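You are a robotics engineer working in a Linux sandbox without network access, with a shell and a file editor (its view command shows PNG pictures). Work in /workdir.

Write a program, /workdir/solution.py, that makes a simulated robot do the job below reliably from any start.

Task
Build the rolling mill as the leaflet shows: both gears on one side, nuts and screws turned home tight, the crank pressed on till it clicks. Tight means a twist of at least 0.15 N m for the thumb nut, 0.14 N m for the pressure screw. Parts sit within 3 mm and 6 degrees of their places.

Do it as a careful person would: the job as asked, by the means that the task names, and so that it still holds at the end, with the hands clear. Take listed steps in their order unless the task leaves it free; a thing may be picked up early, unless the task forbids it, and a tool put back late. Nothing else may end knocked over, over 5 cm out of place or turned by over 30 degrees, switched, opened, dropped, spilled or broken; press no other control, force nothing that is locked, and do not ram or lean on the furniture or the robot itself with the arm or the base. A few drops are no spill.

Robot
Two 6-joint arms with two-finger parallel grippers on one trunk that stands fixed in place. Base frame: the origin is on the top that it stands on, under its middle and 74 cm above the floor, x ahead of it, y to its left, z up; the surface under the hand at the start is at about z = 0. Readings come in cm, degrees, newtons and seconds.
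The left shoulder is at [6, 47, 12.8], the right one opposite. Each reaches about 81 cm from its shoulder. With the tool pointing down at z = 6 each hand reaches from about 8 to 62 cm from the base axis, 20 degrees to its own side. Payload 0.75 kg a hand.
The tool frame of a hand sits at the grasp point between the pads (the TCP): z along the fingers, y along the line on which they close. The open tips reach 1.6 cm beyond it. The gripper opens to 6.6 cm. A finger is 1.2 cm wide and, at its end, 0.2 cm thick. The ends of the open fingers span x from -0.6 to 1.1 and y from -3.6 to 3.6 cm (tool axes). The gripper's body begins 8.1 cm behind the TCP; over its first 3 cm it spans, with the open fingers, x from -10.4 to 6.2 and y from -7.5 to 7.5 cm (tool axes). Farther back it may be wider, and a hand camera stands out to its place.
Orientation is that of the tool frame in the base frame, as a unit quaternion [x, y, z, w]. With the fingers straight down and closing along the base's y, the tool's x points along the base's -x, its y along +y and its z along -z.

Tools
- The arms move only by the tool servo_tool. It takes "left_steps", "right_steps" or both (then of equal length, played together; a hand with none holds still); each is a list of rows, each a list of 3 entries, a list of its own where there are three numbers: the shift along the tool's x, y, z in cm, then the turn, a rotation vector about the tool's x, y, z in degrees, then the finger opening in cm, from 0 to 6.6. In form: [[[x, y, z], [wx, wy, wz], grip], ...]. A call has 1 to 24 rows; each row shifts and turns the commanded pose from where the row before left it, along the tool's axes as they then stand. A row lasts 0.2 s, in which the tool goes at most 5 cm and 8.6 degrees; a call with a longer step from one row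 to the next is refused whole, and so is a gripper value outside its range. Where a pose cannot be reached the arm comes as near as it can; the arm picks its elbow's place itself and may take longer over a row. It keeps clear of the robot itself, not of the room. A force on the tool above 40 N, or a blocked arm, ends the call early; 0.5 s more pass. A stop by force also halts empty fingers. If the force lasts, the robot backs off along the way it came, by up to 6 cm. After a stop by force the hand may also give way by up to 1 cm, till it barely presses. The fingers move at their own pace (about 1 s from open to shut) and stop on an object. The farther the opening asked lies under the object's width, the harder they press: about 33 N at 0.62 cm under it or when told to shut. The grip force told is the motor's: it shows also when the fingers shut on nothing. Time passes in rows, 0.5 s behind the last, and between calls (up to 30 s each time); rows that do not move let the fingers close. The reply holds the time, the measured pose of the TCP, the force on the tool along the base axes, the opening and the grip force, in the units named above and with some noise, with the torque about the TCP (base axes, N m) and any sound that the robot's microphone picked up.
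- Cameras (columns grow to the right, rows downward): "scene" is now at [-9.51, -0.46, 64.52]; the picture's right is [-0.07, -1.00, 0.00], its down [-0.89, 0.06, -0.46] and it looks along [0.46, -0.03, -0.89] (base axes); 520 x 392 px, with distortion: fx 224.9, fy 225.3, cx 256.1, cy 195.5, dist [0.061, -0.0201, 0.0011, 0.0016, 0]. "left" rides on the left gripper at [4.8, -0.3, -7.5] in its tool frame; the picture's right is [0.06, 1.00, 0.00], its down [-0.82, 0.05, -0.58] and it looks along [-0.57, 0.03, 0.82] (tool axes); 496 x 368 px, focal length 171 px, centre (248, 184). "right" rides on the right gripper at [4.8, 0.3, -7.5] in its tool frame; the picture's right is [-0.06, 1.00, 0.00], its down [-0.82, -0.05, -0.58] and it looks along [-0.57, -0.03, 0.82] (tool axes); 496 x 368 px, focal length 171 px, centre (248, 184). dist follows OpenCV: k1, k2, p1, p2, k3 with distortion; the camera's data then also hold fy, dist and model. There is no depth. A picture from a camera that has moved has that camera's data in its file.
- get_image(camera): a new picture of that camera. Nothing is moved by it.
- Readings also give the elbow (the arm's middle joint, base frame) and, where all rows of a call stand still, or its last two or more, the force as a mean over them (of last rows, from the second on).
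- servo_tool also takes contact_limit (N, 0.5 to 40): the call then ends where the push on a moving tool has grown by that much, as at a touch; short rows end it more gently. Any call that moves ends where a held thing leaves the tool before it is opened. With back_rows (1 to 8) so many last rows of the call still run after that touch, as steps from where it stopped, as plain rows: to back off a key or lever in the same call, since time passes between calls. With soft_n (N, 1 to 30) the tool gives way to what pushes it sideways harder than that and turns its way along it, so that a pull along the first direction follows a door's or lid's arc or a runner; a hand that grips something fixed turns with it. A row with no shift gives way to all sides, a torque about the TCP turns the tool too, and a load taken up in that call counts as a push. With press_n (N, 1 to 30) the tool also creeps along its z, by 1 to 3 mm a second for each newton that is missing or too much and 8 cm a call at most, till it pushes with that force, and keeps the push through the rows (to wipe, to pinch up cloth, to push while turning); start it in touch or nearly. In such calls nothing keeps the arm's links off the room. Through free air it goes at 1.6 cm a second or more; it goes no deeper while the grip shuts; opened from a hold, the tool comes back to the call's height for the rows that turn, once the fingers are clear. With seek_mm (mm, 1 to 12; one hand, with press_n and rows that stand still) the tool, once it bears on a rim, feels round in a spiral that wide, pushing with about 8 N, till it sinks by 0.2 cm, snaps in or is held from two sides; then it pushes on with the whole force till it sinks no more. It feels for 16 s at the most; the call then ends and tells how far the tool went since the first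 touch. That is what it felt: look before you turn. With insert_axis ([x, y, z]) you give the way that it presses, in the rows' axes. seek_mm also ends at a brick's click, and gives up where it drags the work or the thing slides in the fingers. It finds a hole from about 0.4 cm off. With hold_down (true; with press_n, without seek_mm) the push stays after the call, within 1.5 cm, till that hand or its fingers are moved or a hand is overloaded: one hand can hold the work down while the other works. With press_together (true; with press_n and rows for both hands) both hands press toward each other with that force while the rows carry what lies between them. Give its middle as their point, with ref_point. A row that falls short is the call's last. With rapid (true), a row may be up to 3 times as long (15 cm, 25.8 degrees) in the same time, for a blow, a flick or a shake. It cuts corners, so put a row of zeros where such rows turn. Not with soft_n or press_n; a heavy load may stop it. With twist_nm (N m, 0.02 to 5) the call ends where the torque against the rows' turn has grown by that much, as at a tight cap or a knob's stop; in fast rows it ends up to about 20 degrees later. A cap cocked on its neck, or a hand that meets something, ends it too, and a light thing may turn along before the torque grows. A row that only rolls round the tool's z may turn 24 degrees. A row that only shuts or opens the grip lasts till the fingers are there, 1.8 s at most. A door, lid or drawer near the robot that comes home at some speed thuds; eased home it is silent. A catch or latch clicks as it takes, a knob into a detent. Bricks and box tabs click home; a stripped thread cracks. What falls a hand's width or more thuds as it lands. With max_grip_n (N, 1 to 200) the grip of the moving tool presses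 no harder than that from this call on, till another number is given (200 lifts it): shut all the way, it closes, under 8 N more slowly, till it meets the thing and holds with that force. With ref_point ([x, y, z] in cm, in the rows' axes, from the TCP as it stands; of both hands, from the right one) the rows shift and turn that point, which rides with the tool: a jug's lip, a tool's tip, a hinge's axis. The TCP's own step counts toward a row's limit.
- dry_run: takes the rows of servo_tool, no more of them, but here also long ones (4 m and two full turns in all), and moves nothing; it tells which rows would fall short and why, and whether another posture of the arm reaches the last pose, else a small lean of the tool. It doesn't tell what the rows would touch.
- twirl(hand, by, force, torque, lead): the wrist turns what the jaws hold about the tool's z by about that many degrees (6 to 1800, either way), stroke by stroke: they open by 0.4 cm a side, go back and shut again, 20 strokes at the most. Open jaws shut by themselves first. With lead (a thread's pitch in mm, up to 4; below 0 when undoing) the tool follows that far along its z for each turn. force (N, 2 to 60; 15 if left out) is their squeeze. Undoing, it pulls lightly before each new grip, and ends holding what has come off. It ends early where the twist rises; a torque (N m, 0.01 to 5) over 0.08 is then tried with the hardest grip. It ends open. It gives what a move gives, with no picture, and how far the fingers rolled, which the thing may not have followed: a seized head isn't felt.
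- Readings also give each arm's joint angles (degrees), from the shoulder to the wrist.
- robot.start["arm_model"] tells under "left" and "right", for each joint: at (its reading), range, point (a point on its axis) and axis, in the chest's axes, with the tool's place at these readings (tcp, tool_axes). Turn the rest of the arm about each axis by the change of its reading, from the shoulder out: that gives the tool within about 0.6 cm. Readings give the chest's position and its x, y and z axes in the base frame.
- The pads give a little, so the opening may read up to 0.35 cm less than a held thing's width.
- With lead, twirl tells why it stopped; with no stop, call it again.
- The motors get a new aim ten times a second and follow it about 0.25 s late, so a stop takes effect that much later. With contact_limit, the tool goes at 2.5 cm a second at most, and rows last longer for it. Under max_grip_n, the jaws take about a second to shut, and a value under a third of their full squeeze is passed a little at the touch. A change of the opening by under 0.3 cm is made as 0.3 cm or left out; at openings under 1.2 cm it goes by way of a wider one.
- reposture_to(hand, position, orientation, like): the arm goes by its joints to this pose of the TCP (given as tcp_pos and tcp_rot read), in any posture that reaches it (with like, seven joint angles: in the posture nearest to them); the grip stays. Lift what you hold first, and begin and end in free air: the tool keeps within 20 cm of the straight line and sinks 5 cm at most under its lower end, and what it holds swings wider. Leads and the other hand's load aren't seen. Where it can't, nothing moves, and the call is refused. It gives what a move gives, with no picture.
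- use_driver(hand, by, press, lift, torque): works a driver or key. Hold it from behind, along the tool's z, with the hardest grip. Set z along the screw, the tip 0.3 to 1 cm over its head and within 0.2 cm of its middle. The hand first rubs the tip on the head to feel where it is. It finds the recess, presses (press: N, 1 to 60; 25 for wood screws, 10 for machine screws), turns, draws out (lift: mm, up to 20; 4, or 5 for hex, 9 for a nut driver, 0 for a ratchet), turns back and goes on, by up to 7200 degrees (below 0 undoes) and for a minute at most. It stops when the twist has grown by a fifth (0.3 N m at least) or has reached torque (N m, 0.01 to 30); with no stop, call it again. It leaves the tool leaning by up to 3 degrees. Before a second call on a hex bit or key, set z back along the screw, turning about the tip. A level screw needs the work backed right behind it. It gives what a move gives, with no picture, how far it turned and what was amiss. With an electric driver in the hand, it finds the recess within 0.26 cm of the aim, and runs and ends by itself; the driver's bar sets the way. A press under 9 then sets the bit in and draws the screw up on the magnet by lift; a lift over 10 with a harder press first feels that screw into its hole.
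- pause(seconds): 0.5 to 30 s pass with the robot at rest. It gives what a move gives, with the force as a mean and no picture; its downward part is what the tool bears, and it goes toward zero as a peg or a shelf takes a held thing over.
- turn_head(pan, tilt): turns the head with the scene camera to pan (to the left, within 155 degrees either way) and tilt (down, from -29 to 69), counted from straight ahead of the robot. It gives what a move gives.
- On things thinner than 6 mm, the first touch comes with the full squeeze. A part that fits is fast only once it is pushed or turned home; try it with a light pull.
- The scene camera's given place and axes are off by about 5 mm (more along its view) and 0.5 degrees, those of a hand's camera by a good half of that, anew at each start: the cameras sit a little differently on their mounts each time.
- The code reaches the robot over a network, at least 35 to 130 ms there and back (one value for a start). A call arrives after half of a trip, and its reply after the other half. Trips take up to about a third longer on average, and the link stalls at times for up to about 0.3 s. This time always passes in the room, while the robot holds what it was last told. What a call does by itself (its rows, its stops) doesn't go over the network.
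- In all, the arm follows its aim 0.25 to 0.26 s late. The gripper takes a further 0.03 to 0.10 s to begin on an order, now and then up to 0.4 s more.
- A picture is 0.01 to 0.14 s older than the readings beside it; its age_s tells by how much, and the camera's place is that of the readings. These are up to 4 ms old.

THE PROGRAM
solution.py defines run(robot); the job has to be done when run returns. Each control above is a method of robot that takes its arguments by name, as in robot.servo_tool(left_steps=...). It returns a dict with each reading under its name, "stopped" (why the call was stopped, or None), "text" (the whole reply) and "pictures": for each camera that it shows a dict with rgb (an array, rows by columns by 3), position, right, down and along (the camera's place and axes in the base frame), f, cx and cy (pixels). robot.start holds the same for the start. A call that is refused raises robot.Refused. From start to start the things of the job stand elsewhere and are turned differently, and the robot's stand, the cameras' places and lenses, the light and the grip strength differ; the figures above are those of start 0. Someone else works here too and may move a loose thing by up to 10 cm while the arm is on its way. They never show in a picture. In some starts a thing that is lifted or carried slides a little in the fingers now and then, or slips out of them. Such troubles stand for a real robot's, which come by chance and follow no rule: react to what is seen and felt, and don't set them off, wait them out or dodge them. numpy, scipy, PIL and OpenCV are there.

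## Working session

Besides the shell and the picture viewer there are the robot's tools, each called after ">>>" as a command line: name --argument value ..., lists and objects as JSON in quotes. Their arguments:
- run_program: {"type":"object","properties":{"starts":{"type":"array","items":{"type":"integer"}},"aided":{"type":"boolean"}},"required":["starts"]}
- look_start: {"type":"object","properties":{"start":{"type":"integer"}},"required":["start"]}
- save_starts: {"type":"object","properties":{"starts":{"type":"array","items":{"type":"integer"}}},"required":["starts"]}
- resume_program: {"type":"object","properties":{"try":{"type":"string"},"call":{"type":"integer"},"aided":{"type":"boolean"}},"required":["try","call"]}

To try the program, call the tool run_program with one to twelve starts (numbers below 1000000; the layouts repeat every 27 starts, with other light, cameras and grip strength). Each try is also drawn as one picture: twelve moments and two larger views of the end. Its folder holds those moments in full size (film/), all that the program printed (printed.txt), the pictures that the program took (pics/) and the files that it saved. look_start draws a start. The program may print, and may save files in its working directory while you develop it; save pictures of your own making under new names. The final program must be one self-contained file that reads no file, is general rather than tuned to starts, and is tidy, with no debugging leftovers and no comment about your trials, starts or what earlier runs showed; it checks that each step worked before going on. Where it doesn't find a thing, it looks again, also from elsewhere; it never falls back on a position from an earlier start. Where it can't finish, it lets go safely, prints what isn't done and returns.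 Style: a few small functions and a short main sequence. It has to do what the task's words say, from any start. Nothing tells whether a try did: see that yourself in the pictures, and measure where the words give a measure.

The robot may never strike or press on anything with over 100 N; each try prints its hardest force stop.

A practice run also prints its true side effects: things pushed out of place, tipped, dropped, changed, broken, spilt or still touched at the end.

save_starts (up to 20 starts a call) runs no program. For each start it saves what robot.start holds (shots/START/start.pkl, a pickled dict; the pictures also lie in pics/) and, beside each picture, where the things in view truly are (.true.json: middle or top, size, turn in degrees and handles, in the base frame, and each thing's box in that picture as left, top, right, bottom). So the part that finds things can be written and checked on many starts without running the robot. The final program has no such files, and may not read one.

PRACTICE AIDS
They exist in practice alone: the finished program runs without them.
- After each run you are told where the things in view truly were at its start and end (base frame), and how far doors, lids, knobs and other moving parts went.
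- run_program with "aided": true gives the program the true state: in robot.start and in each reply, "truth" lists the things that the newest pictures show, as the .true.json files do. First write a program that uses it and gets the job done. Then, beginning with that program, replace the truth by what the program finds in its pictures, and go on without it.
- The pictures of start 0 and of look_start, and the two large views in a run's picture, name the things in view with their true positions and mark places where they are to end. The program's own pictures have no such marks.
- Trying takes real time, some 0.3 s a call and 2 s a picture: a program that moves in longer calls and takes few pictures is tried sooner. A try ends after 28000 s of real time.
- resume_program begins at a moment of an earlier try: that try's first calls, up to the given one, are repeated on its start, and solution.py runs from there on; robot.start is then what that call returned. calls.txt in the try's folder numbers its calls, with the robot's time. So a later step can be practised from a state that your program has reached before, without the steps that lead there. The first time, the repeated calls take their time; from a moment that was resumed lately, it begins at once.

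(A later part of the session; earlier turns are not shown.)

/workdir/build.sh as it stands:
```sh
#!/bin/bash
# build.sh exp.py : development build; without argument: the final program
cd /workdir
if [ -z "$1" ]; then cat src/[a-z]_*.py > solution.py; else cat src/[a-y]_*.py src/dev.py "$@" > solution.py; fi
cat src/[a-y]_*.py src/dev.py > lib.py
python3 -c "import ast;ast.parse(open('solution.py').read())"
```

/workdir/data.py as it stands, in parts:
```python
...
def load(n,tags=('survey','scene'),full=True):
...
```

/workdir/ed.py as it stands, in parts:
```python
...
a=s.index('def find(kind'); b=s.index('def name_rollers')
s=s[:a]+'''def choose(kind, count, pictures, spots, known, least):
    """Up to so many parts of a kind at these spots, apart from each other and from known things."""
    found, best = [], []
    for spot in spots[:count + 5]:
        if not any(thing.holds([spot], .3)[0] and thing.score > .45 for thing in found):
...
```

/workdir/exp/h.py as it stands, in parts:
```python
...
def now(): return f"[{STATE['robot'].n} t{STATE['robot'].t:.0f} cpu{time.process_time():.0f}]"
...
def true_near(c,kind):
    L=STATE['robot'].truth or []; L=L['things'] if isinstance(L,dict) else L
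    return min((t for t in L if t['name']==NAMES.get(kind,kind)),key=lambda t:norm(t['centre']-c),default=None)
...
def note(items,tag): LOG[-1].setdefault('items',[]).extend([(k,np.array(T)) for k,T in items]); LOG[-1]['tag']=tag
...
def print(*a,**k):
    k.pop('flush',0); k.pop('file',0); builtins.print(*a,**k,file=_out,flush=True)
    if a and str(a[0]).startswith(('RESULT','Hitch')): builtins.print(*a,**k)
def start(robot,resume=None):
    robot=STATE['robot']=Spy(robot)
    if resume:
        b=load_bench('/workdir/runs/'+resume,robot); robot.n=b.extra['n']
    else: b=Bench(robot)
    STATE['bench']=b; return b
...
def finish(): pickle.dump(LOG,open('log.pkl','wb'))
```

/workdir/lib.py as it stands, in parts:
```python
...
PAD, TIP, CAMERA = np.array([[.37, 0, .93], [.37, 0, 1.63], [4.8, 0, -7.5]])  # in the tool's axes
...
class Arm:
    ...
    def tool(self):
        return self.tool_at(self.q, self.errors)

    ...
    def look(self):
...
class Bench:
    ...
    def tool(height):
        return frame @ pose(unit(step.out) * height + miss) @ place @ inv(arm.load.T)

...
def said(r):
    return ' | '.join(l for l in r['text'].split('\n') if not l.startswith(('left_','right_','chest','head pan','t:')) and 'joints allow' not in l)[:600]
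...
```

```bash
cd /workdir; python3 - <<'E'
import pickle
for r,k in (('037_start7',14),('038_start5',2),('038_start8',2),('038_start15',2),('038_start17',2),('036_start1',2),('036_start2',2),('036_start6',2)):
  L=pickle.load(open(f'/workdir/runs/{r}/log.pkl','rb')); print(r)
  for e in L[-k:]:
        t=e['truth']; t=t['things'] if isinstance(t,dict) else t
        print(' ',e['n'],[(x['name'],x['centre'],x.get('yaw'),x.get('tilt'),x['size']) for x in t if x['name'] in('drive roller','mill crank')])
E
export OMP_NUM_THREADS=1; python3 vw.py 039_start10 1268 1325 full
```

```text
037_start7
  971 [('drive roller', [17.5, 1.9, 8.6], -97.0, 90, [3.4, 3.4, 14.9]), ('mill crank', [20.3, -31.0, 2.0], -7.0, 90, [8.4, 2.4, 7.3])]
  973 [('drive roller', [17.5, 1.9, 8.6], -97.0, 90, [3.4, 3.4, 14.9]), ('mill crank', [20.3, -31.0, 2.0], -7.0, 90, [8.4, 2.4, 7.3])]
  976 [('drive roller', [17.5, 1.9, 8.6], -97.0, 90, [3.4, 3.4, 14.9]), ('mill crank', [20.3, -31.0, 2.0], -7.0, 90, [8.4, 2.4, 7.3])]
  978 [('drive roller', [17.5, 1.9, 8.6], -97.0, 90, [3.4, 3.4, 14.9]), ('mill crank', [20.3, -31.0, 2.0], -7.0, 90, [8.4, 2.4, 7.3])]
  985 [('drive roller', [17.5, 1.9, 8.6], -97.0, 90, [3.4, 3.4, 14.9]), ('mill crank', [20.3, -31.0, 6.0], -7.0, 90, [8.4, 2.4, 7.3])]
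  988 [('drive roller', [17.5, 1.9, 8.6], -97.0, 90, [3.4, 3.4, 14.9]), ('mill crank', [20.6, -10.4, 7.9], 0.0, 90, [8.4, 2.4, 7.3])]
  1012 [('drive roller', [17.5, 1.7, 8.6], 180.0, 90, [3.4, 3.4, 14.9]), ('mill crank', [20.5, -8.0, 7.8], 1.0, 90, [8.4, 2.4, 7.3])]
  1014 [('drive roller', [17.5, 1.7, 8.6], 180.0, 90, [3.4, 3.4, 14.9]), ('mill crank', [20.5, -8.0, 7.8], 1.0, 90, [8.4, 2.4, 7.3])]
  1016 [('drive roller', [17.5, 1.7, 8.6], 180.0, 90, [3.4, 3.4, 14.9]), ('mill crank', [20.5, -8.0, 7.8], 1.0, 90, [8.4, 2.4, 7.3])]
  1018 [('drive roller', [17.5, 1.7, 8.6], 179.0, 90, [3.4, 3.4, 14.9]), ('mill crank', [20.6, -8.0, 7.8], 1.0, 90, [8.4, 2.4, 7.3])]
  1020 [('drive roller', [17.5, 1.7, 8.6], 176.0, 90, [3.4, 3.4, 14.9]), ('mill crank', [20.5, -7.9, 7.8], 1.0, 90, [8.4, 2.4, 7.3])]
  1022 [('drive roller', [17.5, 1.6, 8.6], 172.0, 90, [3.4, 3.4, 14.9]), ('mill crank', [20.5, -7.9, 7.8], 1.0, 90, [8.4, 2.4, 7.3])]
  1025 [('drive roller', [17.5, 1.6, 8.6], 177.0, 90, [3.4, 3.4, 14.9]), ('mill crank', [20.5, -8.0, 7.8], 0.0, 90, [8.4, 2.4, 7.3])]
  1032 [('drive roller', [17.5, 1.6, 8.6], -180.0, 90, [3.4, 3.4, 14.9]), ('mill crank', [18.2, -8.0, 5.7], 0.0, 90, [8.4, 2.4, 7.3])]
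038_start5
  1211 [('drive roller', [17.5, 1.7, 8.6], -86.0, 90, [3.4, 3.4, 14.9]), ('mill crank', [20.6, -10.3, 7.7], 0.0, 90, [8.4, 2.4, 7.3])]
  1255 [('drive roller', [17.5, 1.6, 8.6], -180.0, 90, [3.4, 3.4, 14.9]), ('mill crank', [18.2, -8.0, 5.7], 0.0, 90, [8.4, 2.4, 7.3])]
038_start8
  1316 [('drive roller', [17.5, 1.8, 8.6], -178.0, 90, [3.4, 3.4, 14.9]), ('mill crank', [20.4, -10.4, 7.7], 0.0, 90, [8.4, 2.4, 7.3])]
  1357 [('drive roller', [17.5, 1.6, 8.6], -180.0, 90, [3.4, 3.4, 14.9]), ('mill crank', [18.2, -8.0, 5.7], 0.0, 90, [8.4, 2.4, 7.3])]
038_start15
  1109 [('drive roller', [17.5, 1.7, 8.6], -99.0, 90, [3.4, 3.4, 14.9]), ('mill crank', [20.5, -10.3, 7.7], 0.0, 91, [8.4, 2.4, 7.3])]
  1147 [('drive roller', [17.5, 1.6, 8.6], -180.0, 90, [3.4, 3.4, 14.9]), ('mill crank', [18.2, -8.0, 5.7], 0.0, 90, [8.4, 2.4, 7.3])]
038_start17
  1188 [('drive roller', [17.5, 1.9, 8.6], -177.0, 90, [3.4, 3.4, 14.9]), ('mill crank', [20.5, -10.4, 7.6], 0.0, 90, [8.4, 2.4, 7.3])]
  1226 [('drive roller', [17.5, 1.6, 8.6], -180.0, 90, [3.4, 3.4, 14.9]), ('mill crank', [18.2, -8.0, 5.7], 0.0, 90, [8.4, 2.4, 7.3])]
036_start1
  1065 [('drive roller', [17.5, 1.8, 8.6], 180.0, 90, [3.4, 3.4, 14.9]), ('mill crank', [16.5, -8.1, 4.8], 134.0, 104, [8.4, 2.4, 7.3])]
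  1069 [('drive roller', [17.5, 1.8, 8.6], 180.0, 90, [3.4, 3.4, 14.9]), ('mill crank', [16.5, -8.1, 4.8], 134.0, 104, [8.4, 2.4, 7.3])]
036_start2
  1075 [('drive roller', [17.5, 1.9, 8.6], -180.0, 90, [3.4, 3.4, 14.9]), ('mill crank', [16.8, -7.8, 4.9], 134.0, 104, [8.4, 2.4, 7.3])]
  1079 [('drive roller', [17.5, 1.9, 8.6], -180.0, 90, [3.4, 3.4, 14.9]), ('mill crank', [16.8, -7.8, 4.9], 134.0, 104, [8.4, 2.4, 7.3])]
036_start6
  1464 [('drive roller', [17.5, 1.6, 8.6], 0.0, 90, [3.4, 3.4, 14.9]), ('mill crank', [18.1, -8.2, 5.0], 56.0, 101, [8.4, 2.4, 7.3])]
  1468 [('drive roller', [17.5, 1.6, 8.6], 0.0, 90, [3.4, 3.4, 14.9]), ('mill crank', [18.1, -8.2, 5.0], 56.0, 101, [8.4, 2.4, 7.3])]
[1268, 1295, 1297, 1299, 1301, 1303, 1305, 1307, 1309, 1311, 1313, 1315]
```

View /workdir/v/a.png

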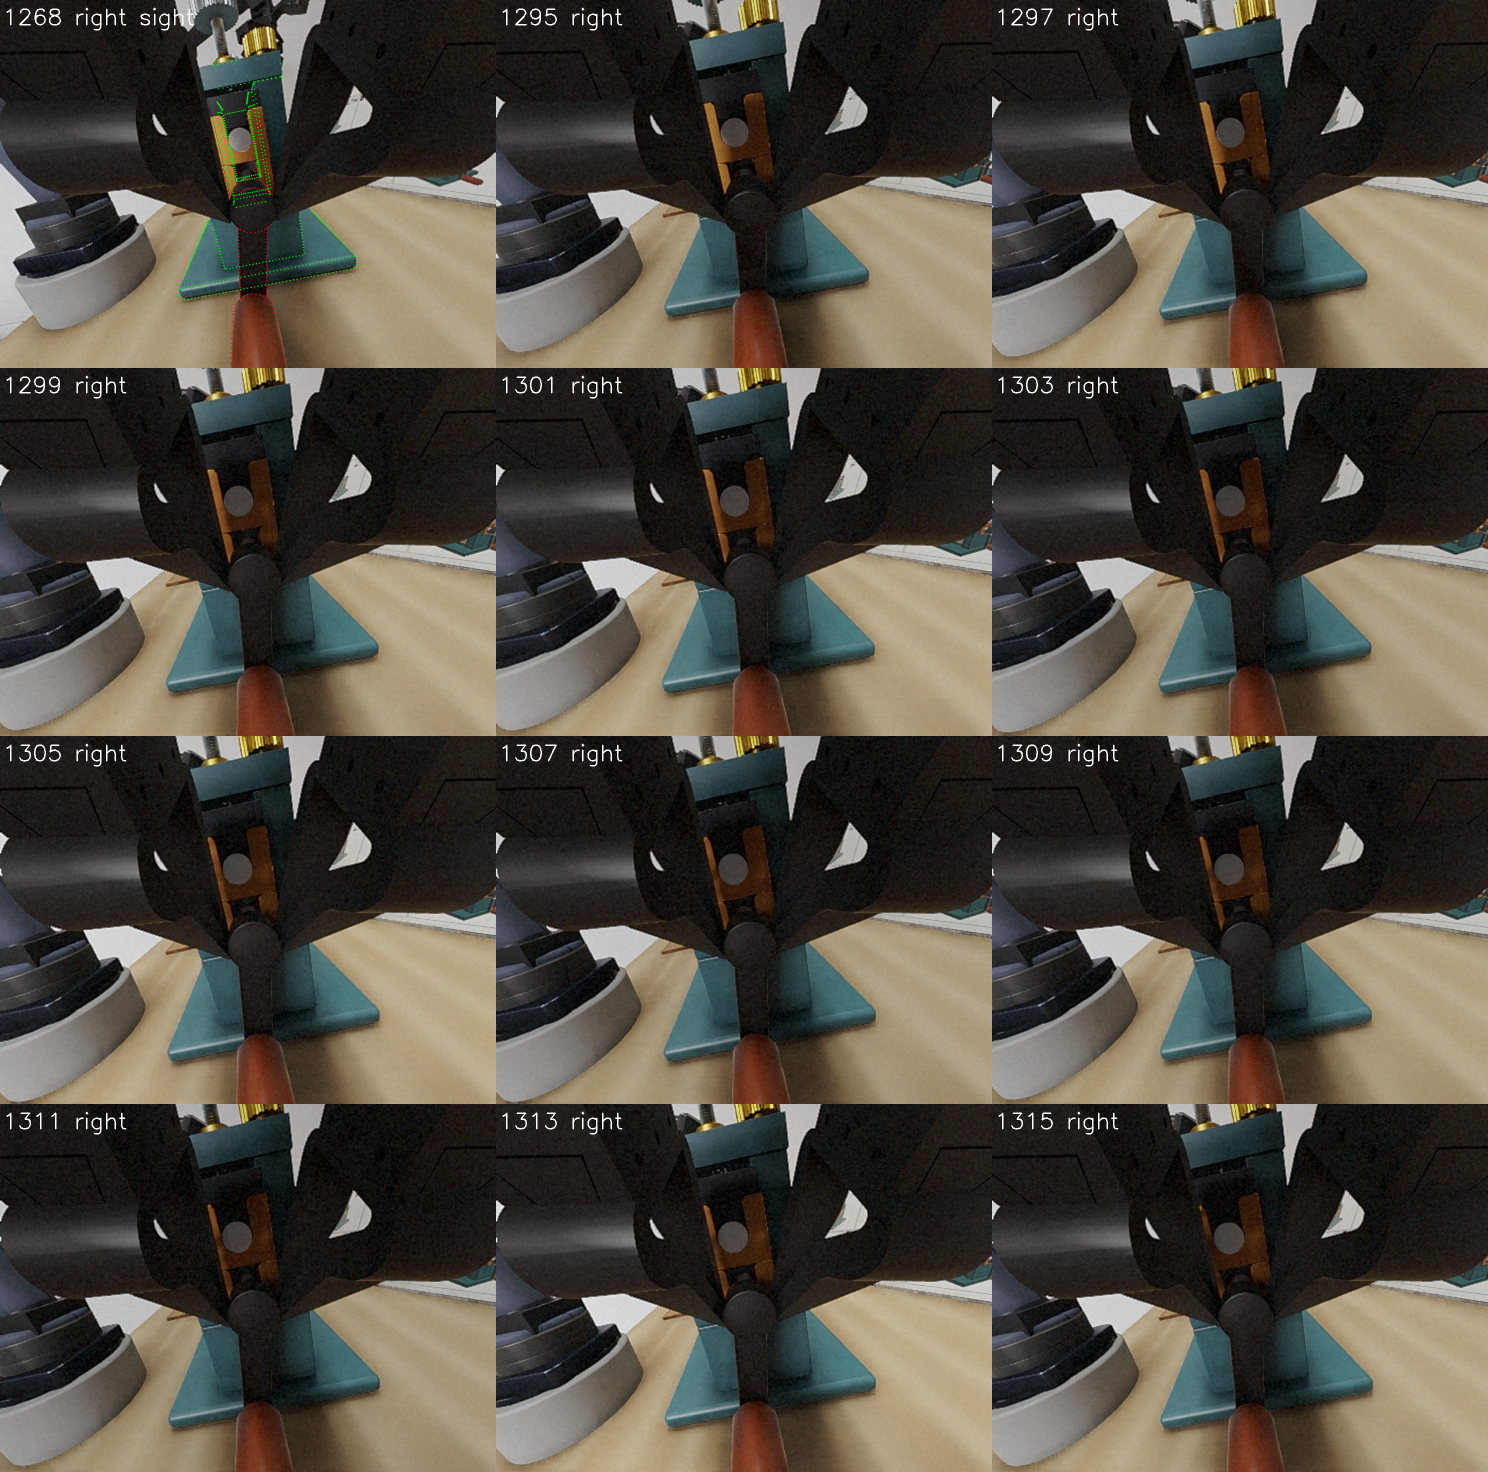

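```bash
cd /workdir; cat > exp/e20.py <<'E'
def run(robot):
    b=start(robot,'039_start10/c1336.pkl'); robot=b.robot; a=b.arms[1]
    def tr():
        a.look(); c=true_near(a.tool[:3,3],'crank'); d=true_near(a.tool[:3,3],'drive roller'); f=true_near(a.tool[:3,3],'frame')
        return c['centre'],c['yaw'],c['tilt'],d['centre'],d['yaw'],f['centre'],f['yaw']
    def step(dp=(0,0,0),dr=(0,0,0),**o):
        R=a.tool[:3,:3]
        r=a.note(robot.servo_tool(right_steps=[[(R.T@dp).tolist(),(R.T@dr).tolist(),0]],ref_point=PAD.tolist(),**o))
        builtins.print(now(),dp,dr,r['right_force'],r['left_force'],r['right_moment'],*tr(),said(r)[:100])
        return 'snap' in r['text']
    step()
    for k in range(2):
        if step((0,.15,0)): return finish()
    for s in [3]*5+[-3]*12+[3]*7:
        if step(dr=(0,s,0)): return finish()
    finish()
E
./build.sh exp/h.py exp/e20.py
```

```text
(no output)
```

>>> resume_program --try "039_start10" --call 1317 --aided true

```text
start 10: the program ran to its end; ended at 2417 s after 54 calls; force stops 0; side effects: mill drive is still touched; picture: runs/040_start10/film.png
truly, at the start (base frame, cm): bronze bearing middle [0.7, -14.9, 2.5], turned -136.0 degrees; bronze bearing middle [5.1, -23.2, 2.5], turned -148.0 degrees; bronze bearing middle [3.5, -31.1, 2.5], turned -92.0 degrees; bronze bearing middle [9.1, -10.6, 1.3], turned 98.0 degrees; pressure block middle [10.5, -24.5, 1.9], turned -92.0 degrees; pressure block middle [11.6, -30.2, 1.9], turned 30.0 degrees; drive roller middle [3.9, 25.4, 2.9], turned -54.0 degrees; top roller middle [10.3, 26.6, 2.9], turned -59.0 degrees; mill bridge middle [19.3, 26.2, 1.7], turned -88.0 degrees; thumb nut middle [13.0, -19.8, 1.5], turned -105.0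 degrees; pressure screw middle [23.0, -17.7, 3.8], turned 88.0 degrees; thumb nut middle [16.7, -22.7, 1.5], turned 88.0 degrees; pressure screw middle [37.5, -27.6, 1.5], turned -88.0 degrees; mill crank middle [20.0, -31.1, 2.0], turned -2.0 degrees; fittings board middle [13.2, -24.6, 1.5], turned -92.0 degrees; roller board middle [12.3, 25.9, 1.6], turned -88.0 degrees
truly, at the end (base frame, cm): bronze bearing middle [17.5, -2.5, 8.7], turned 90.0 degrees; bronze bearing middle [17.5, -2.5, 12.2], turned 90.0 degrees; pressure block middle [17.5, -2.4, 14.0], turned -90.0 degrees; drive roller middle [17.5, 1.5, 8.6], turned 177.0 degrees; top roller middle [17.5, 2.7, 12.0], turned -62.0 degrees; mill bridge middle [17.5, 1.9, 16.5], turned -90.0 degrees; thumb nut middle [14.9, 6.3, 17.7], turned -66.0 degrees; pressure screw middle [17.5, -2.5, 18.1], turned 131.0 degrees; thumb nut middle [20.1, -2.5, 17.7], turned 54.0 degrees; pressure screw middle [17.5, 6.3, 18.1], turned -135.0 degrees; mill crank middle [44.2, -40.8, 1.2], turned -169.0 degrees; mill frame middle [17.5, 1.9, 8.9], turned -90.0 degrees; fittings board middle [13.2, -24.6, 1.5], turned -92.0 degrees; roller board middle [12.4, 25.9, 1.6], turned -88.0 degrees; rolling mill leaflet middle [47.8, 11.4, 13.3], turned -68.0 degrees
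0.7] [-0.7, 26.8, 0.4] [0.18, 0.0, 0.04] [44.2, -40.8, 1.2] -169.0 90 [17.5, 1.6, 8.6] 177.0 [17.5, 2.0, 8.9] -90.0 
[1363 t2406 cpu1] (0, 0, 0) (0, -3, 0) [0.5, 2.2, 1.5] [-1.0, 28.1, -0.3] [0.09, 0.07, 0.07] [44.2, -40.8, 1.2] -169.0 90 [17.5, 1.6, 8.6] 177.0 [17.5, 2.0, 8.9] -90.0 
[1365 t2406 cpu1] (0, 0, 0) (0, -3, 0) [0.9, 1.2, 2.2] [-0.2, 27.4, 0.7] [0.05, 0.07, 0.07] [44.2, -40.8, 1.2] -169.0 90 [17.5, 1.6, 8.6] 177.0 [17.5, 2.0, 8.9] -90.0 
[1367 t2407 cpu1] (0, 0, 0) (0, -3, 0) [0.2, 1.3, 1.7] [-1.1, 26.4, 0.7] [0.07, 0.09, 0.09] [44.2, -40.8, 1.2] -169.0 90 [17.5, 1.6, 8.6] 177.0 [17.5, 2.0, 8.9] -90.0 
[1369 t2408 cpu1] (0, 0, 0) (0, -3, 0) [1.8, -0.5, 1.0] [-0.7, 27.1, 1.6] [0.08, 0.14, 0.07] [44.2, -40.8, 1.2] -169.0 90 [17.5, 1.6, 8.6] 177.0 [17.5, 2.0, 8.9] -90.0 
[1371 t2409 cpu1] (0, 0, 0) (0, -3, 0) [0.0, 0.9, 1.6] [0.2, 26.5, 0.2] [0.04, 0.09, 0.05] [44.2, -40.8, 1.2] -169.0 90 [17.5, 1.6, 8.6] 177.0 [17.5, 2.0, 8.9] -90.0 
[1373 t2410 cpu1] (0, 0, 0) (0, -3, 0) [0.6, 0.8, 2.3] [-0.2, 25.7, 0.4] [0.02, 0.15, 0.05] [44.2, -40.8, 1.2] -169.0 90 [17.5, 1.6, 8.6] 177.0 [17.5, 2.0, 8.9] -90.0 
[1375 t2411 cpu1] (0, 0, 0) (0, -3, 0) [0.0, 0.2, 0.9] [-0.2, 26.5, 0.5] [0.04, 0.14, 0.11] [44.2, -40.8, 1.2] -169.0 90 [17.5, 1.6, 8.6] 177.0 [17.5, 2.0, 8.9] -90.0 
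[1377 t2412 cpu1] (0, 0, 0) (0, 3, 0) [-0.1, 2.2, -2.4] [-0.9, 27.2, -0.1] [-0.05, -0.13, -0.13] [44.2, -40.8, 1.2] -169.0 90 [17.5, 1.5, 8.6] 177.0 [17.5, 2.0, 8.9] -90.0 
[1379 t2413 cpu1] (0, 0, 0) (0, 3, 0) [-1.4, 1.1, -2.4] [0.1, 26.7, 0.2] [-0.05, -0.09, -0.08] [44.2, -40.8, 1.2] -169.0 90 [17.5, 1.5, 8.6] 177.0 [17.5, 2.0, 8.9] -90.0 
[1381 t2414 cpu1] (0, 0, 0) (0, 3, 0) [-0.8, 0.3, -3.1] [-0.6, 26.3, 0.8] [-0.08, -0.11, -0.06] [44.2, -40.8, 1.2] -169.0 90 [17.5, 1.5, 8.6] 177.0 [17.5, 2.0, 8.9] -90.0 
[1383 t2414 cpu2] (0, 0, 0) (0, 3, 0) [-0.9, 0.3, -2.9] [0.3, 27.6, -0.3] [-0.09, -0.13, -0.04] [44.2, -40.8, 1.2] -169.0 90 [17.5, 1.5, 8.6] 177.0 [17.5, 1.9, 8.9] -90.0 
[1385 t2415 cpu2] (0, 0, 0) (0, 3, 0) [-0.5, 0.0, -2.7] [-0.5, 26.0, 0.6] [-0.06, -0.12, -0.12] [44.2, -40.8, 1.2] -169.0 90 [17.5, 1.5, 8.6] 177.0 [17.5, 1.9, 8.9] -90.0 
[1387 t2416 cpu2] (0, 0, 0) (0, 3, 0) [-1.3, -0.3, -3.3] [-0.8, 26.6, 0.1] [-0.13, -0.05, -0.03] [44.2, -40.8, 1.2] -169.0 90 [17.5, 1.5, 8.6] 177.0 [17.5, 1.9, 8.9] -90.0 
[1389 t2417 cpu2] (0, 0, 0) (0, 3, 0) [-0.4, -0.1, -3.1] [-0.2, 25.8, 1.0] [-0.14, -0.07, -0.06] [44.2, -40.8, 1.2] -169.0 90 [17.5, 1.5, 8.6] 177.0 [17.5, 1.9, 8.9] -90.0
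```

```bash
cd /workdir; sed -i "s#039_start10/c1336.pkl#038_start10/c1075.pkl#; s#ref_point=PAD.tolist()#ref_point=move(a.load.T,(0,0,1)).tolist()#; s#builtins.print(now(),dp,dr,r\['right_force'\],r\['left_force'\],r\['right_moment'\]#print(now(),dp,dr,r['right_force'],r['left_force'],r['right_moment']#" exp/e20.py; ./build.sh exp/h.py exp/e20.py; sed -n 1055,1068p runs/038_start10/calls.txt | cut -c1-200
```

```text
1055 1937.2 s servo_tool
1056 1937.9 s servo_tool
1057 1938.7 s servo_tool
1058 1939.5 s servo_tool
1059 1940.3 s servo_tool
1060 1941.0 s servo_tool
1061 1941.8 s servo_tool
1062 1942.6 s servo_tool
1063 1943.4 s servo_tool
1064 1944.2 s servo_tool
1065 1945.0 s servo_tool
1066 1945.7 s servo_tool
1067 1946.5 s servo_tool
1068 1947.3 s servo_tool
```

>>> resume_program --try "038_start10" --call 1064 --aided true

```text
start 10: the program ran to its end; ended at 1948 s after 8 calls; force stops 0; side effects: mill drive is still touched; mill crank is still touched; mill frame is still touched; picture: runs/041_start10/film.png
truly, at the start (base frame, cm): bronze bearing middle [0.7, -14.9, 2.5], turned -136.0 degrees; bronze bearing middle [5.1, -23.2, 2.5], turned -148.0 degrees; bronze bearing middle [3.5, -31.1, 2.5], turned -92.0 degrees; bronze bearing middle [9.1, -10.6, 1.3], turned 98.0 degrees; pressure block middle [10.5, -24.5, 1.9], turned -92.0 degrees; pressure block middle [11.6, -30.2, 1.9], turned 30.0 degrees; drive roller middle [3.9, 25.4, 2.9], turned -54.0 degrees; top roller middle [10.3, 26.6, 2.9], turned -59.0 degrees; mill bridge middle [19.3, 26.2, 1.7], turned -88.0 degrees; thumb nut middle [13.0, -19.8, 1.5], turned -105.0 degrees; pressure screw middle [23.0, -17.7, 3.8], turned 88.0 degrees; thumb nut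 middle [16.7, -22.7, 1.5], turned 88.0 degrees; pressure screw middle [37.5, -27.6, 1.5], turned -88.0 degrees; mill crank middle [20.0, -31.1, 2.0], turned -2.0 degrees; fittings board middle [13.2, -24.6, 1.5], turned -92.0 degrees; roller board middle [12.3, 25.9, 1.6], turned -88.0 degrees
truly, at the end (base frame, cm): bronze bearing middle [17.5, -2.4, 8.7], turned 90.0 degrees; bronze bearing middle [17.5, 6.4, 8.7], turned 90.0 degrees; bronze bearing middle [17.5, -2.4, 12.2], turned 90.0 degrees; pressure block middle [17.5, -2.4, 14.0], turned -90.0 degrees; drive roller middle [17.5, 1.6, 8.6], turned -179.0 degrees; top roller middle [17.5, 2.7, 12.0], turned -178.0 degrees; mill bridge middle [17.5, 2.0, 16.5], turned -90.0 degrees; thumb nut middle [14.9, 6.4, 17.7], turned -66.0 degrees; pressure screw middle [17.5, -2.4, 18.1], turned 131.0 degrees; thumb nut middle [20.1, -2.4, 17.7], turned 54.0 degrees; pressure screw middle [17.5, 6.4, 18.1], turned -135.0 degrees; mill crank middle [20.6, -7.9, 7.7], turned 2.0 degrees; mill frame middle [17.5, 2.0, 8.9], turned -90.0 degrees; roller board middle [12.4, 25.9, 1.6], turned -88.0 degrees; fittings board middle [13.2, -24.6, 1.5], turned -92.0 degrees; rolling mill leaflet middle [44.3, 10.1, 13.3], turned -75.0 degrees
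```

```bash
cd /workdir; cut -c1-220 runs/041_start10/log.txt
```

```text
[1076 t1945 cpu1] (0, 0, 0) (0, 0, 0) [-8.6, -23.9, 4.4] [-1.4, 21.2, -0.6] [0.21, 0.1, 0.08] [20.6, -8.0, 7.8] 2.0 90 [17.5, 1.6, 8.6] 175.0 [17.5, 2.0, 8.9] -90.0 
[1078 t1946 cpu1] (0, 0.15, 0) (0, 0, 0) [-9.5, -27.0, 5.2] [-1.6, 21.0, 0.0] [0.42, 0.08, -0.08] [20.6, -8.0, 7.8] 2.0 90 [17.5, 1.6, 8.6] 176.0 [17.5, 2.0, 8.9] -90.0 
[1080 t1947 cpu1] (0, 0.15, 0) (0, 0, 0) [-10.0, -30.3, 4.9] [-1.4, 21.5, 0.1] [0.6, 0.11, -0.15] [20.6, -8.0, 7.8] 2.0 90 [17.5, 1.6, 8.6] 178.0 [17.5, 2.0, 8.9] -90.0 
   ! [1082 t1948 cpu1] servo_tool None heard: snap
[1082 t1948 cpu1] (0, 0, 0) (0, 3, 0) [-8.6, -25.7, 5.6] [-1.4, 22.5, -0.2] [0.27, -0.02, 0.1] [20.6, -7.9, 7.7] 2.0 90 [17.5, 1.6, 8.6] -179.0 [17.5, 2.0, 8.9] -90.0 heard: snap
```

```bash
cd /workdir; grep -n -A12 "^def goal_site" old/src_038/h_skills.py; grep -n "'crank'" old/src_038/f_plan.py old/src_038/e_find.py; for r in 5 8 10 15 17 18; do echo $r; grep -E "pick .*crank|clear out.*crank" runs/038_start$r/log.txt | cut -c1-120; done; grep -E "push|aimed|TROUBLE" runs/038_start18/log.txt | tail -70 | cut -c1-140
```

```text
117:def goal_site(bench, step):
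118-    way = bench.frame.T[:3, :3] @ unit(step.out)
119-    needs = dict(spares=[0], back=2, alike=spins(Z, 5)) if step.kind == 'crank' else dict(spares=[.8])
120-    return Site(step.kind, pose(way * step.rest) @ bench.frame.T @ step.place, way * (norm(step.out) - step.rest + 2),
121-                bench.room(), care=2, **needs)
122-
123-
124-def fetch(bench, step):
125-    """Gets a part into a hand that can take it to its place, if need be by way of stopovers. Gives the last carry."""
126-    goal, parts = goal_site(bench, step), []
127-    for _ in range(6):
128-        parts = parts or bench.search(step.kind)
129-        carries = {part: plan_carry(bench.arms, source_site(bench, part), goal, 4) for part in parts}
old/src_038/f_plan.py:42:    'crank': [((2.3, 0, 1.485), Z, .71)],
old/src_038/e_find.py:20:    'crank': Look([RED], .9, (6, 0, 4.6), [Y, -Y], [pose()]),
5
  pick [1199 t2133 cpu324] right crank lean 30>45 cost 6.6 to [17.47 -4.24  8.65]
8
  pick [1213 t2223 cpu358] right crank lean 30>45 cost 6.3 to [17.5  -4.2   8.65]
  pick [1302 t2373 cpu381] right crank lean 30>45 cost 6.3 to [17.5  -4.2   8.65]
10
  pick [1026 t1888 cpu292] right crank lean 30>45 cost 6.5 to [17.58 -3.87  8.65]
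  pick [1114 t2036 cpu314] right crank lean 30>45 cost 6.5 to [17.58 -3.87  8.65]
  pick [1158 t2116 cpu332] right crank lean 43>45 cost 7.1 to [17.58 -3.87  8.65]
  pick [1250 t2273 cpu355] right crank lean 30>45 cost 6.5 to [17.58 -3.87  8.65]
15
  pick [1097 t2105 cpu533] right crank lean 30>45 cost 6.4 to [17.56 -4.22  8.65]
17
  pick [1081 t2044 cpu281] right crank lean 30>45 cost 6.4 to [17.44 -4.42  8.65]
  pick [1174 t2202 cpu299] right crank lean 30>45 cost 6.5 to [17.44 -4.42  8.65]
18
  pick [1266 t2423 cpu509] right crank lean 20>55 cost 7.8 to [17.52 -4.4   8.65]
  pick [1325 t2531 cpu524] right crank lean 40>50 cost 7.6 to [17.52 -4.4   8.65]
  pick [1444 t2720 cpu541] right crank lean 40>50 cost 7.6 to [17.52 -4.4   8.65]
  pick [1545 t2884 cpu559] right crank lean 40>50 cost 7.6 to [17.52 -4.4   8.65]
     push [1167 t2236 cpu489] [0.  0.  0.6] [0.05 0.02 0.76] [0.8, 1.1, 1.8]
   aimed [1190 t2276 cpu495] [-0.06  0.07  0.09]
   aimed [1199 t2296 cpu496] [ 0.06 -0.04  0.04]
   aimed [1211 t2321 cpu497] [ 0.02  0.04 -0.09]
   aimed [1220 t2340 cpu498] [-0.01 -0.07 -0.09]
   aimed [1233 t2367 cpu499] [0.   0.01 0.1 ]
   aimed [1248 t2392 cpu501] [ 0.05 -0.06  0.12]
   TROUBLE in sight [1282 t2452 cpu511] the frame is not where it was
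   TROUBLE in insert [1282 t2452 cpu511] the frame is not where it was
   TROUBLE in fit_crank [1282 t2452 cpu511] the frame is not where it was
   aimed [1352 t2580 cpu527] [-0.03 -0.01  0.05]
     push [1353 t2581 cpu527] [ 0.   -1.35  0.  ] [-0.01 -1.68  0.06] [-2.4, -9.0, 1.7]
     push [1354 t2582 cpu527] [ 0.  -0.7 -0. ] [ 0.05 -1.64  0.01] [-7.2, -23.2, 1.7]
     push [1355 t2583 cpu527] [ 0.  -2.4  0. ] [ 0.01 -2.41 -0.33] [6.2, 6.9, -2.8]
   aimed [1362 t2594 cpu528] [-0.05  0.11  0.  ]
     push [1363 t2595 cpu528] [ 0.   -1.35 -0.  ] [-0.02 -1.63  0.01] [-6.3, -13.5, 1.2]
     push [1364 t2596 cpu528] [ 0.  -0.7 -0. ] [ 0.04 -1.62 -0.06] [-8.1, -22.8, 3.8]
     push [1365 t2597 cpu528] [ 0.  -2.4  0. ] [ 0.11 -2.27 -0.26] [5.8, 7.0, -3.0]
   aimed [1371 t2606 cpu529] [-0.02 -0.01 -0.04]
     push [1372 t2607 cpu529] [ 0.11 -1.35  0.01] [ 0.22 -1.52 -0.04] [-3.6, -10.0, 0.5]
     push [1373 t2608 cpu529] [ 0.11 -0.7   0.01] [ 0.28 -0.81  0.08] [-3.4, -7.7, 0.1]
     push [1374 t2609 cpu529] [ 0.11 -0.    0.01] [ 0.37 -0.43  0.09] [-6.9, -14.7, -0.3]
   TROUBLE in fit_crank [1398 t2635 cpu529] the crank does not click
   aimed [1471 t2767 cpu544] [ 0.01  0.02 -0.  ]
     push [1472 t2768 cpu544] [ 0.   -1.35 -0.  ] [ 0.16 -1.48  0.02] [-4.9, -8.4, -0.2]
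     push [1473 t2769 cpu544] [ 0.  -0.7 -0. ] [ 0.2  -0.62  0.05] [-4.9, -6.5, -0.9]
     push [1474 t2770 cpu544] [-0.  0.  0.] [ 0.28 -0.43  0.06] [-7.2, -14.2, 0.6]
   TROUBLE in fit_crank [1499 t2797 cpu544] the crank does not click
   aimed [1564 t2922 cpu562] [0.   0.08 0.04]
     push [1565 t2923 cpu562] [ 0.   -1.35 -0.  ] [ 0.09 -1.48  0.04] [-5.6, -9.6, -0.2]
     push [1566 t2924 cpu562] [ 0.  -0.7 -0. ] [ 0.13 -1.45  0.  ] [-8.0, -19.3, 1.3]
     push [1567 t2925 cpu562] [ 0.  -2.4 -0. ] [ 0.19 -2.37 -0.25] [4.9, 7.3, -3.6]
   aimed [1574 t2936 cpu563] [ 0.01 -0.08  0.04]
     push [1575 t2937 cpu563] [ 0.   -1.35 -0.  ] [ 0.13 -1.46  0.01] [-4.5, -9.3, -0.1]
     push [1576 t2938 cpu563] [ 0.  -0.7 -0. ] [ 0.15 -1.45 -0.02] [-7.2, -20.2, 1.5]
     push [1577 t2939 cpu563] [ 0.  -2.4 -0. ] [ 0.09 -2.37 -0.34] [6.4, 7.5, -3.8]
   aimed [1581 t2945 cpu565] [0.   0.05 0.02]
     push [1582 t2946 cpu565] [ 0.09 -1.35 -0.06] [ 0.12 -1.48 -0.09] [-5.3, -8.8, -1.1]
     push [1583 t2947 cpu565] [ 0.09 -0.7  -0.06] [ 0.11 -1.48 -0.09] [-8.1, -19.2, 1.5]
     push [1584 t2948 cpu565] [ 0.09 -2.4  -0.06] [ 0.2  -2.46 -0.3 ] [5.7, 7.0, -2.1]
   aimed [1591 t2959 cpu566] [ 0.05 -0.02 -0.01]
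     push [1592 t2960 cpu566] [-0.08 -1.35  0.07] [ 0.03 -1.47  0.05] [-5.0, -7.1, -1.4]
     push [1593 t2961 cpu566] [-0.08 -0.7   0.07] [ 0.03 -1.47  0.06] [-8.0, -18.4, 0.8]
     push [1594 t2962 cpu566] [-0.08 -2.4   0.07] [-0.04 -2.47 -0.13] [5.5, 7.8, -3.1]
   aimed [1604 t2978 cpu568] [ 0.02  0.07 -0.04]
     push [1605 t2979 cpu568] [ 0.05 -1.35  0.06] [ 0.07 -1.45 -0.07] [-5.3, -9.2, -1.6]
     push [1606 t2980 cpu568] [ 0.05 -0.7   0.06] [ 0.1  -1.44 -0.08] [-6.0, -18.9, 0.0]
     push [1607 t2981 cpu568] [ 0.05 -2.4   0.06] [ 0.07 -2.34 -0.19] [5.9, 7.2, -2.6]
   aimed [1613 t2991 cpu569] [ 0.02 -0.08 -0.03]
     push [1614 t2992 cpu569] [-0.05 -1.35 -0.06] [ 0.   -1.44 -0.07] [-5.4, -10.5, -1.5]
     push [1615 t2993 cpu569] [-0.05 -0.7  -0.06] [ 0.01 -1.42 -0.09] [-7.4, -18.8, 1.7]
     push [1616 t2994 cpu569] [-0.05 -2.4  -0.06] [ 0.2  -2.33 -0.26] [5.5, 8.1, -2.3]
   aimed [1623 t3005 cpu571] [-0.02  0.01 -0.  ]
     push [1624 t3006 cpu571] [ 0.19 -1.35 -0.12] [ 0.18 -1.45 -0.15] [-4.8, -10.0, -1.0]
     push [1625 t3007 cpu571] [ 0.19 -0.7  -0.12] [ 0.21 -1.42 -0.19] [-7.6, -19.7, 1.4]
     push [1626 t3008 cpu571] [ 0.19 -2.4  -0.12] [ 0.27 -2.32 -0.38] [5.8, 8.1, -3.1]
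   aimed [1634 t3021 cpu573] [ 0.04  0.08 -0.01]
     push [1635 t3022 cpu573] [-0.17 -1.35  0.13] [-0.18 -1.45  0.15] [-4.9, -8.4, -1.4]
     push [1636 t3023 cpu573] [-0.17 -0.7   0.13] [-0.15 -1.44  0.14] [-6.9, -19.3, 1.3]
     push [1637 t3024 cpu573] [-0.17 -2.4   0.13] [-0.17 -2.32 -0.11] [5.9, 8.6, -2.9]
   aimed [1647 t3040 cpu574] [-0.04  0.01  0.04]
     push [1648 t3041 cpu574] [ 0.29 -1.35 -0.2 ] [ 0.37 -1.44 -0.2 ] [-5.5, -7.7, -1.8]
     push [1649 t3042 cpu574] [ 0.29 -0.7  -0.2 ] [ 0.39 -1.4  -0.24] [-8.2, -19.8, 0.7]
     push [1650 t3043 cpu574] [ 0.29 -2.4  -0.2 ] [ 0.47 -2.4  -0.54] [6.2, 7.0, -3.3]
   aimed [1664 t3067 cpu576] [ 0.03 -0.1   0.07]
     push [1665 t3068 cpu576] [-0.27 -1.35  0.22] [-0.2  -1.43  0.35] [-4.1, -9.0, -0.5]
     push [1666 t3069 cpu576] [-0.27 -0.7   0.22] [-0.19 -1.42  0.33] [-7.3, -19.8, 3.1]
     push [1667 t3070 cpu576] [-0.27 -2.4   0.22] [-0.05 -2.35 -0.08] [5.8, 8.0, -2.9]
   TROUBLE in insert [1667 t3070 cpu576] the crank does not go in
   TROUBLE in fit_crank [1667 t3070 cpu576] the crank does not go in
```

```bash
cd /workdir; awk '/pick \[1266/,0' runs/038_start18/log.txt | grep -E "load|sight|pick|closed|examined" | cut -c1-200; export OMP_NUM_THREADS=1; python3 vw.py 038_start18 1460 1590 full
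```

```text
  pick [1266 t2423 cpu509] right crank lean 20>55 cost 7.8 to [17.52 -4.4   8.65]
   closed [1274 t2444 cpu509] 0.72 lean 20 off [-0.04 -0.09 -0.02]
   load [1277 t2447 cpu509] moved [ 0.08  0.03 -0.02  0.17 -0.83 -0.07] est [ 21.39 -29.28   5.91] tilt 90.2 TRUE [21.5, -29.3, 5.8] 90 -1.0
   picked [1277 t2447 cpu509] 0.72 vs plan [ 0.12  0.05 -0.02  0.17 -0.83 -0.06]
   load [1282 t2452 cpu510] moved [0.02 0.04 0.02 0.8  0.26 0.27] est [ 19.87 -10.37   6.89] tilt 91.1 TRUE [19.8, -10.4, 6.7] 90 1.0
   TROUBLE in sight [1282 t2452 cpu511] the frame is not where it was
  examined [1325 t2531 cpu519] right crank [ 34.58 -18.68   1.4 ] up [ 0.  1. -0.] 0.66 3
  pick [1325 t2531 cpu524] right crank lean 40>50 cost 7.6 to [17.52 -4.4   8.65]
   closed [1336 t2556 cpu525] 0.72 lean 40 off [ 0.05 -0.01 -0.02]
   load [1339 t2559 cpu525] moved [ 0.12 -0.03  0.04  0.06 -0.02 -0.14] est [ 34.5  -18.64   4.83] tilt 89.6 TRUE [34.5, -18.6, 4.7] 89 -45.0
   picked [1339 t2559 cpu525] 0.72 vs plan [ 0.08  0.01  0.04  0.06 -0.02 -0.36]
   load [1346 t2568 cpu526] moved [ 0.03  0.03 -0.    0.03  0.06 -0.01] est [ 20.36 -10.21   8.28] tilt 90.1 TRUE [20.4, -10.2, 8.1] 90 0.0
   sight [1346 t2568 cpu527] top [-0.05  0.13 -0.01  0.03  0.17 -0.68]
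   load [1357 t2584 cpu527] moved [ 0.02  0.05 -0.03  0.59  0.2  -0.37] est [20.27 -9.94  7.75] tilt 90.7 TRUE [20.3, -10.0, 7.6] 90 0.0
   sight [1357 t2584 cpu528] top [-0.04  0.12 -0.01  0.09  0.1  -0.5 ]
   load [1367 t2598 cpu528] moved [ 0.03  0.02 -0.02  0.23 -0.23 -0.  ] est [ 20.58 -10.01   7.83] tilt 90.0 TRUE [20.5, -10.0, 7.7] 89 0.0
   sight [1367 t2598 cpu529] top [-0.09  0.09  0.04  0.1   0.05 -0.38]
  examined [1444 t2720 cpu537] right crank [ 35.48 -19.48   1.37] up [ 0.  1. -0.] 0.67 3
  pick [1444 t2720 cpu541] right crank lean 40>50 cost 7.6 to [17.52 -4.4   8.65]
   closed [1455 t2743 cpu541] 0.72 lean 40 off [-0.01 -0.06 -0.02]
   load [1458 t2746 cpu542] moved [ 0.13 -0.02  0.05  0.46  0.12 -0.28] est [ 35.45 -19.54   4.84] tilt 90.1 TRUE [35.5, -19.5, 4.7] 90 -45.0
   picked [1458 t2746 cpu542] 0.72 vs plan [ 0.09  0.    0.05  0.46  0.12 -0.43]
   load [1465 t2755 cpu542] moved [ 0.03  0.03 -0.02 -0.07 -0.13 -0.04] est [ 20.49 -10.22   8.1 ] tilt 90.0 TRUE [20.5, -10.2, 8.0] 90 0.0
   sight [1465 t2755 cpu544] top [-0.07  0.09  0.05  0.1   0.03 -0.26]
  examined [1545 t2884 cpu554] right crank [ 35.88 -19.88   1.36] up [-0.  1. -0.] 0.67 3
  pick [1545 t2884 cpu559] right crank lean 40>50 cost 7.6 to [17.52 -4.4   8.65]
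   closed [1554 t2906 cpu559] 0.72 lean 40 off [-0.09 -0.02 -0.  ]
   load [1557 t2908 cpu560] moved [ 0.25  0.39 -0.09  1.81 -0.94 -2.22] est [ 35.8  -19.96   4.98] tilt 91.3 TRUE [35.7, -19.9, 4.6] 89 -44.0
   picked [1557 t2908 cpu560] 0.72 vs plan [ 0.3   0.39 -0.09  1.81 -0.94 -2.25]
   load [1562 t2917 cpu561] moved [ 0.03 -0.02 -0.03  0.07 -0.28  0.46] est [ 20.58 -10.18   8.07] tilt 90.1 TRUE [20.5, -10.2, 7.8] 88 1.0
   sight [1562 t2917 cpu562] top [-0.07  0.08  0.05  0.12  0.02 -0.18]
   load [1569 t2926 cpu562] moved [ 0.01  0.04 -0.01  0.55  0.04 -0.18] est [20.43 -9.99  7.95] tilt 90.4 TRUE [20.3, -10.1, 7.7] 89 2.0
   sight [1569 t2926 cpu563] top [ 0.05  0.08  0.05  0.12  0.09 -0.87]
   load [1579 t2940 cpu564] moved [ 0.01  0.   -0.01  0.09 -0.1   0.05] est [ 20.4  -10.02   7.78] tilt 90.1 TRUE [20.3, -10.1, 7.5] 88 1.0
   sight [1579 t2940 cpu565] top [-0.06  0.13  0.09  0.    0.    0.  ] FRAME MOVED [17.44  2.13  0.09  0.    0.    0.  ]
   load [1586 t2948 cpu565] moved [ 0.01  0.03 -0.02  0.39 -0.16  0.02] est [ 20.47 -10.08   8.01] tilt 90.3 TRUE [20.4, -10.2, 7.7] 88 2.0
   sight [1586 t2948 cpu566] top [-0.08  0.14  0.08  0.02  0.02 -0.  ]
   load [1596 t2963 cpu567] moved [ 0.01  0.01 -0.01  0.09 -0.08  0.04] est [ 20.36 -10.02   8.03] tilt 90.1 TRUE [20.3, -10.1, 7.8] 88 2.0
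   sight [1596 t2963 cpu568] top [-0.12  0.11  0.08  0.04 -0.    0.1 ]
   load [1609 t2982 cpu568] moved [-0.01  0.01  0.   -0.08 -0.01 -0.32] est [ 20.25 -10.04   7.86] tilt 90.0 TRUE [20.1, -10.2, 7.6] 88 3.0
   sight [1609 t2982 cpu569] top [-0.11  0.11  0.09  0.03 -0.05  0.13]
   load [1618 t2995 cpu570] moved [ 0.01  0.   -0.01 -0.05 -0.15 -0.11] est [ 20.69 -10.06   7.84] tilt 89.8 TRUE [20.6, -10.2, 7.6] 88 2.0
   sight [1618 t2995 cpu571] top [-0.08  0.12  0.07  0.07 -0.02 -0.07]
   load [1628 t3009 cpu571] moved [-0.01  0.01  0.01 -0.11  0.06 -0.2 ] est [ 20.22 -10.02   8.01] tilt 89.7 TRUE [20.1, -10.1, 7.7] 88 3.0
   sight [1628 t3009 cpu573] top [-0.12  0.11  0.09  0.03 -0.01  0.17]
   load [1639 t3025 cpu573] moved [ 0.01 -0.   -0.    0.05  0.01  0.09] est [ 20.72 -10.     7.93] tilt 90.6 TRUE [20.6, -10.1, 7.6] 88 3.0
   sight [1639 t3025 cpu574] top [-0.09  0.11  0.1   0.05 -0.06 -0.08]
   load [1652 t3044 cpu574] moved [ 0.    0.01 -0.   -0.04 -0.05 -0.22] est [ 20.1  -10.06   8.06] tilt 89.6 TRUE [20.0, -10.2, 7.8] 87 2.0
   sight [1652 t3044 cpu576] top [-0.15  0.11  0.08  0.06 -0.06  0.11]
[1465, 1513, 1515, 1517, 1519, 1521, 1523, 1525, 1529, 1534, 1536, 1540]
```

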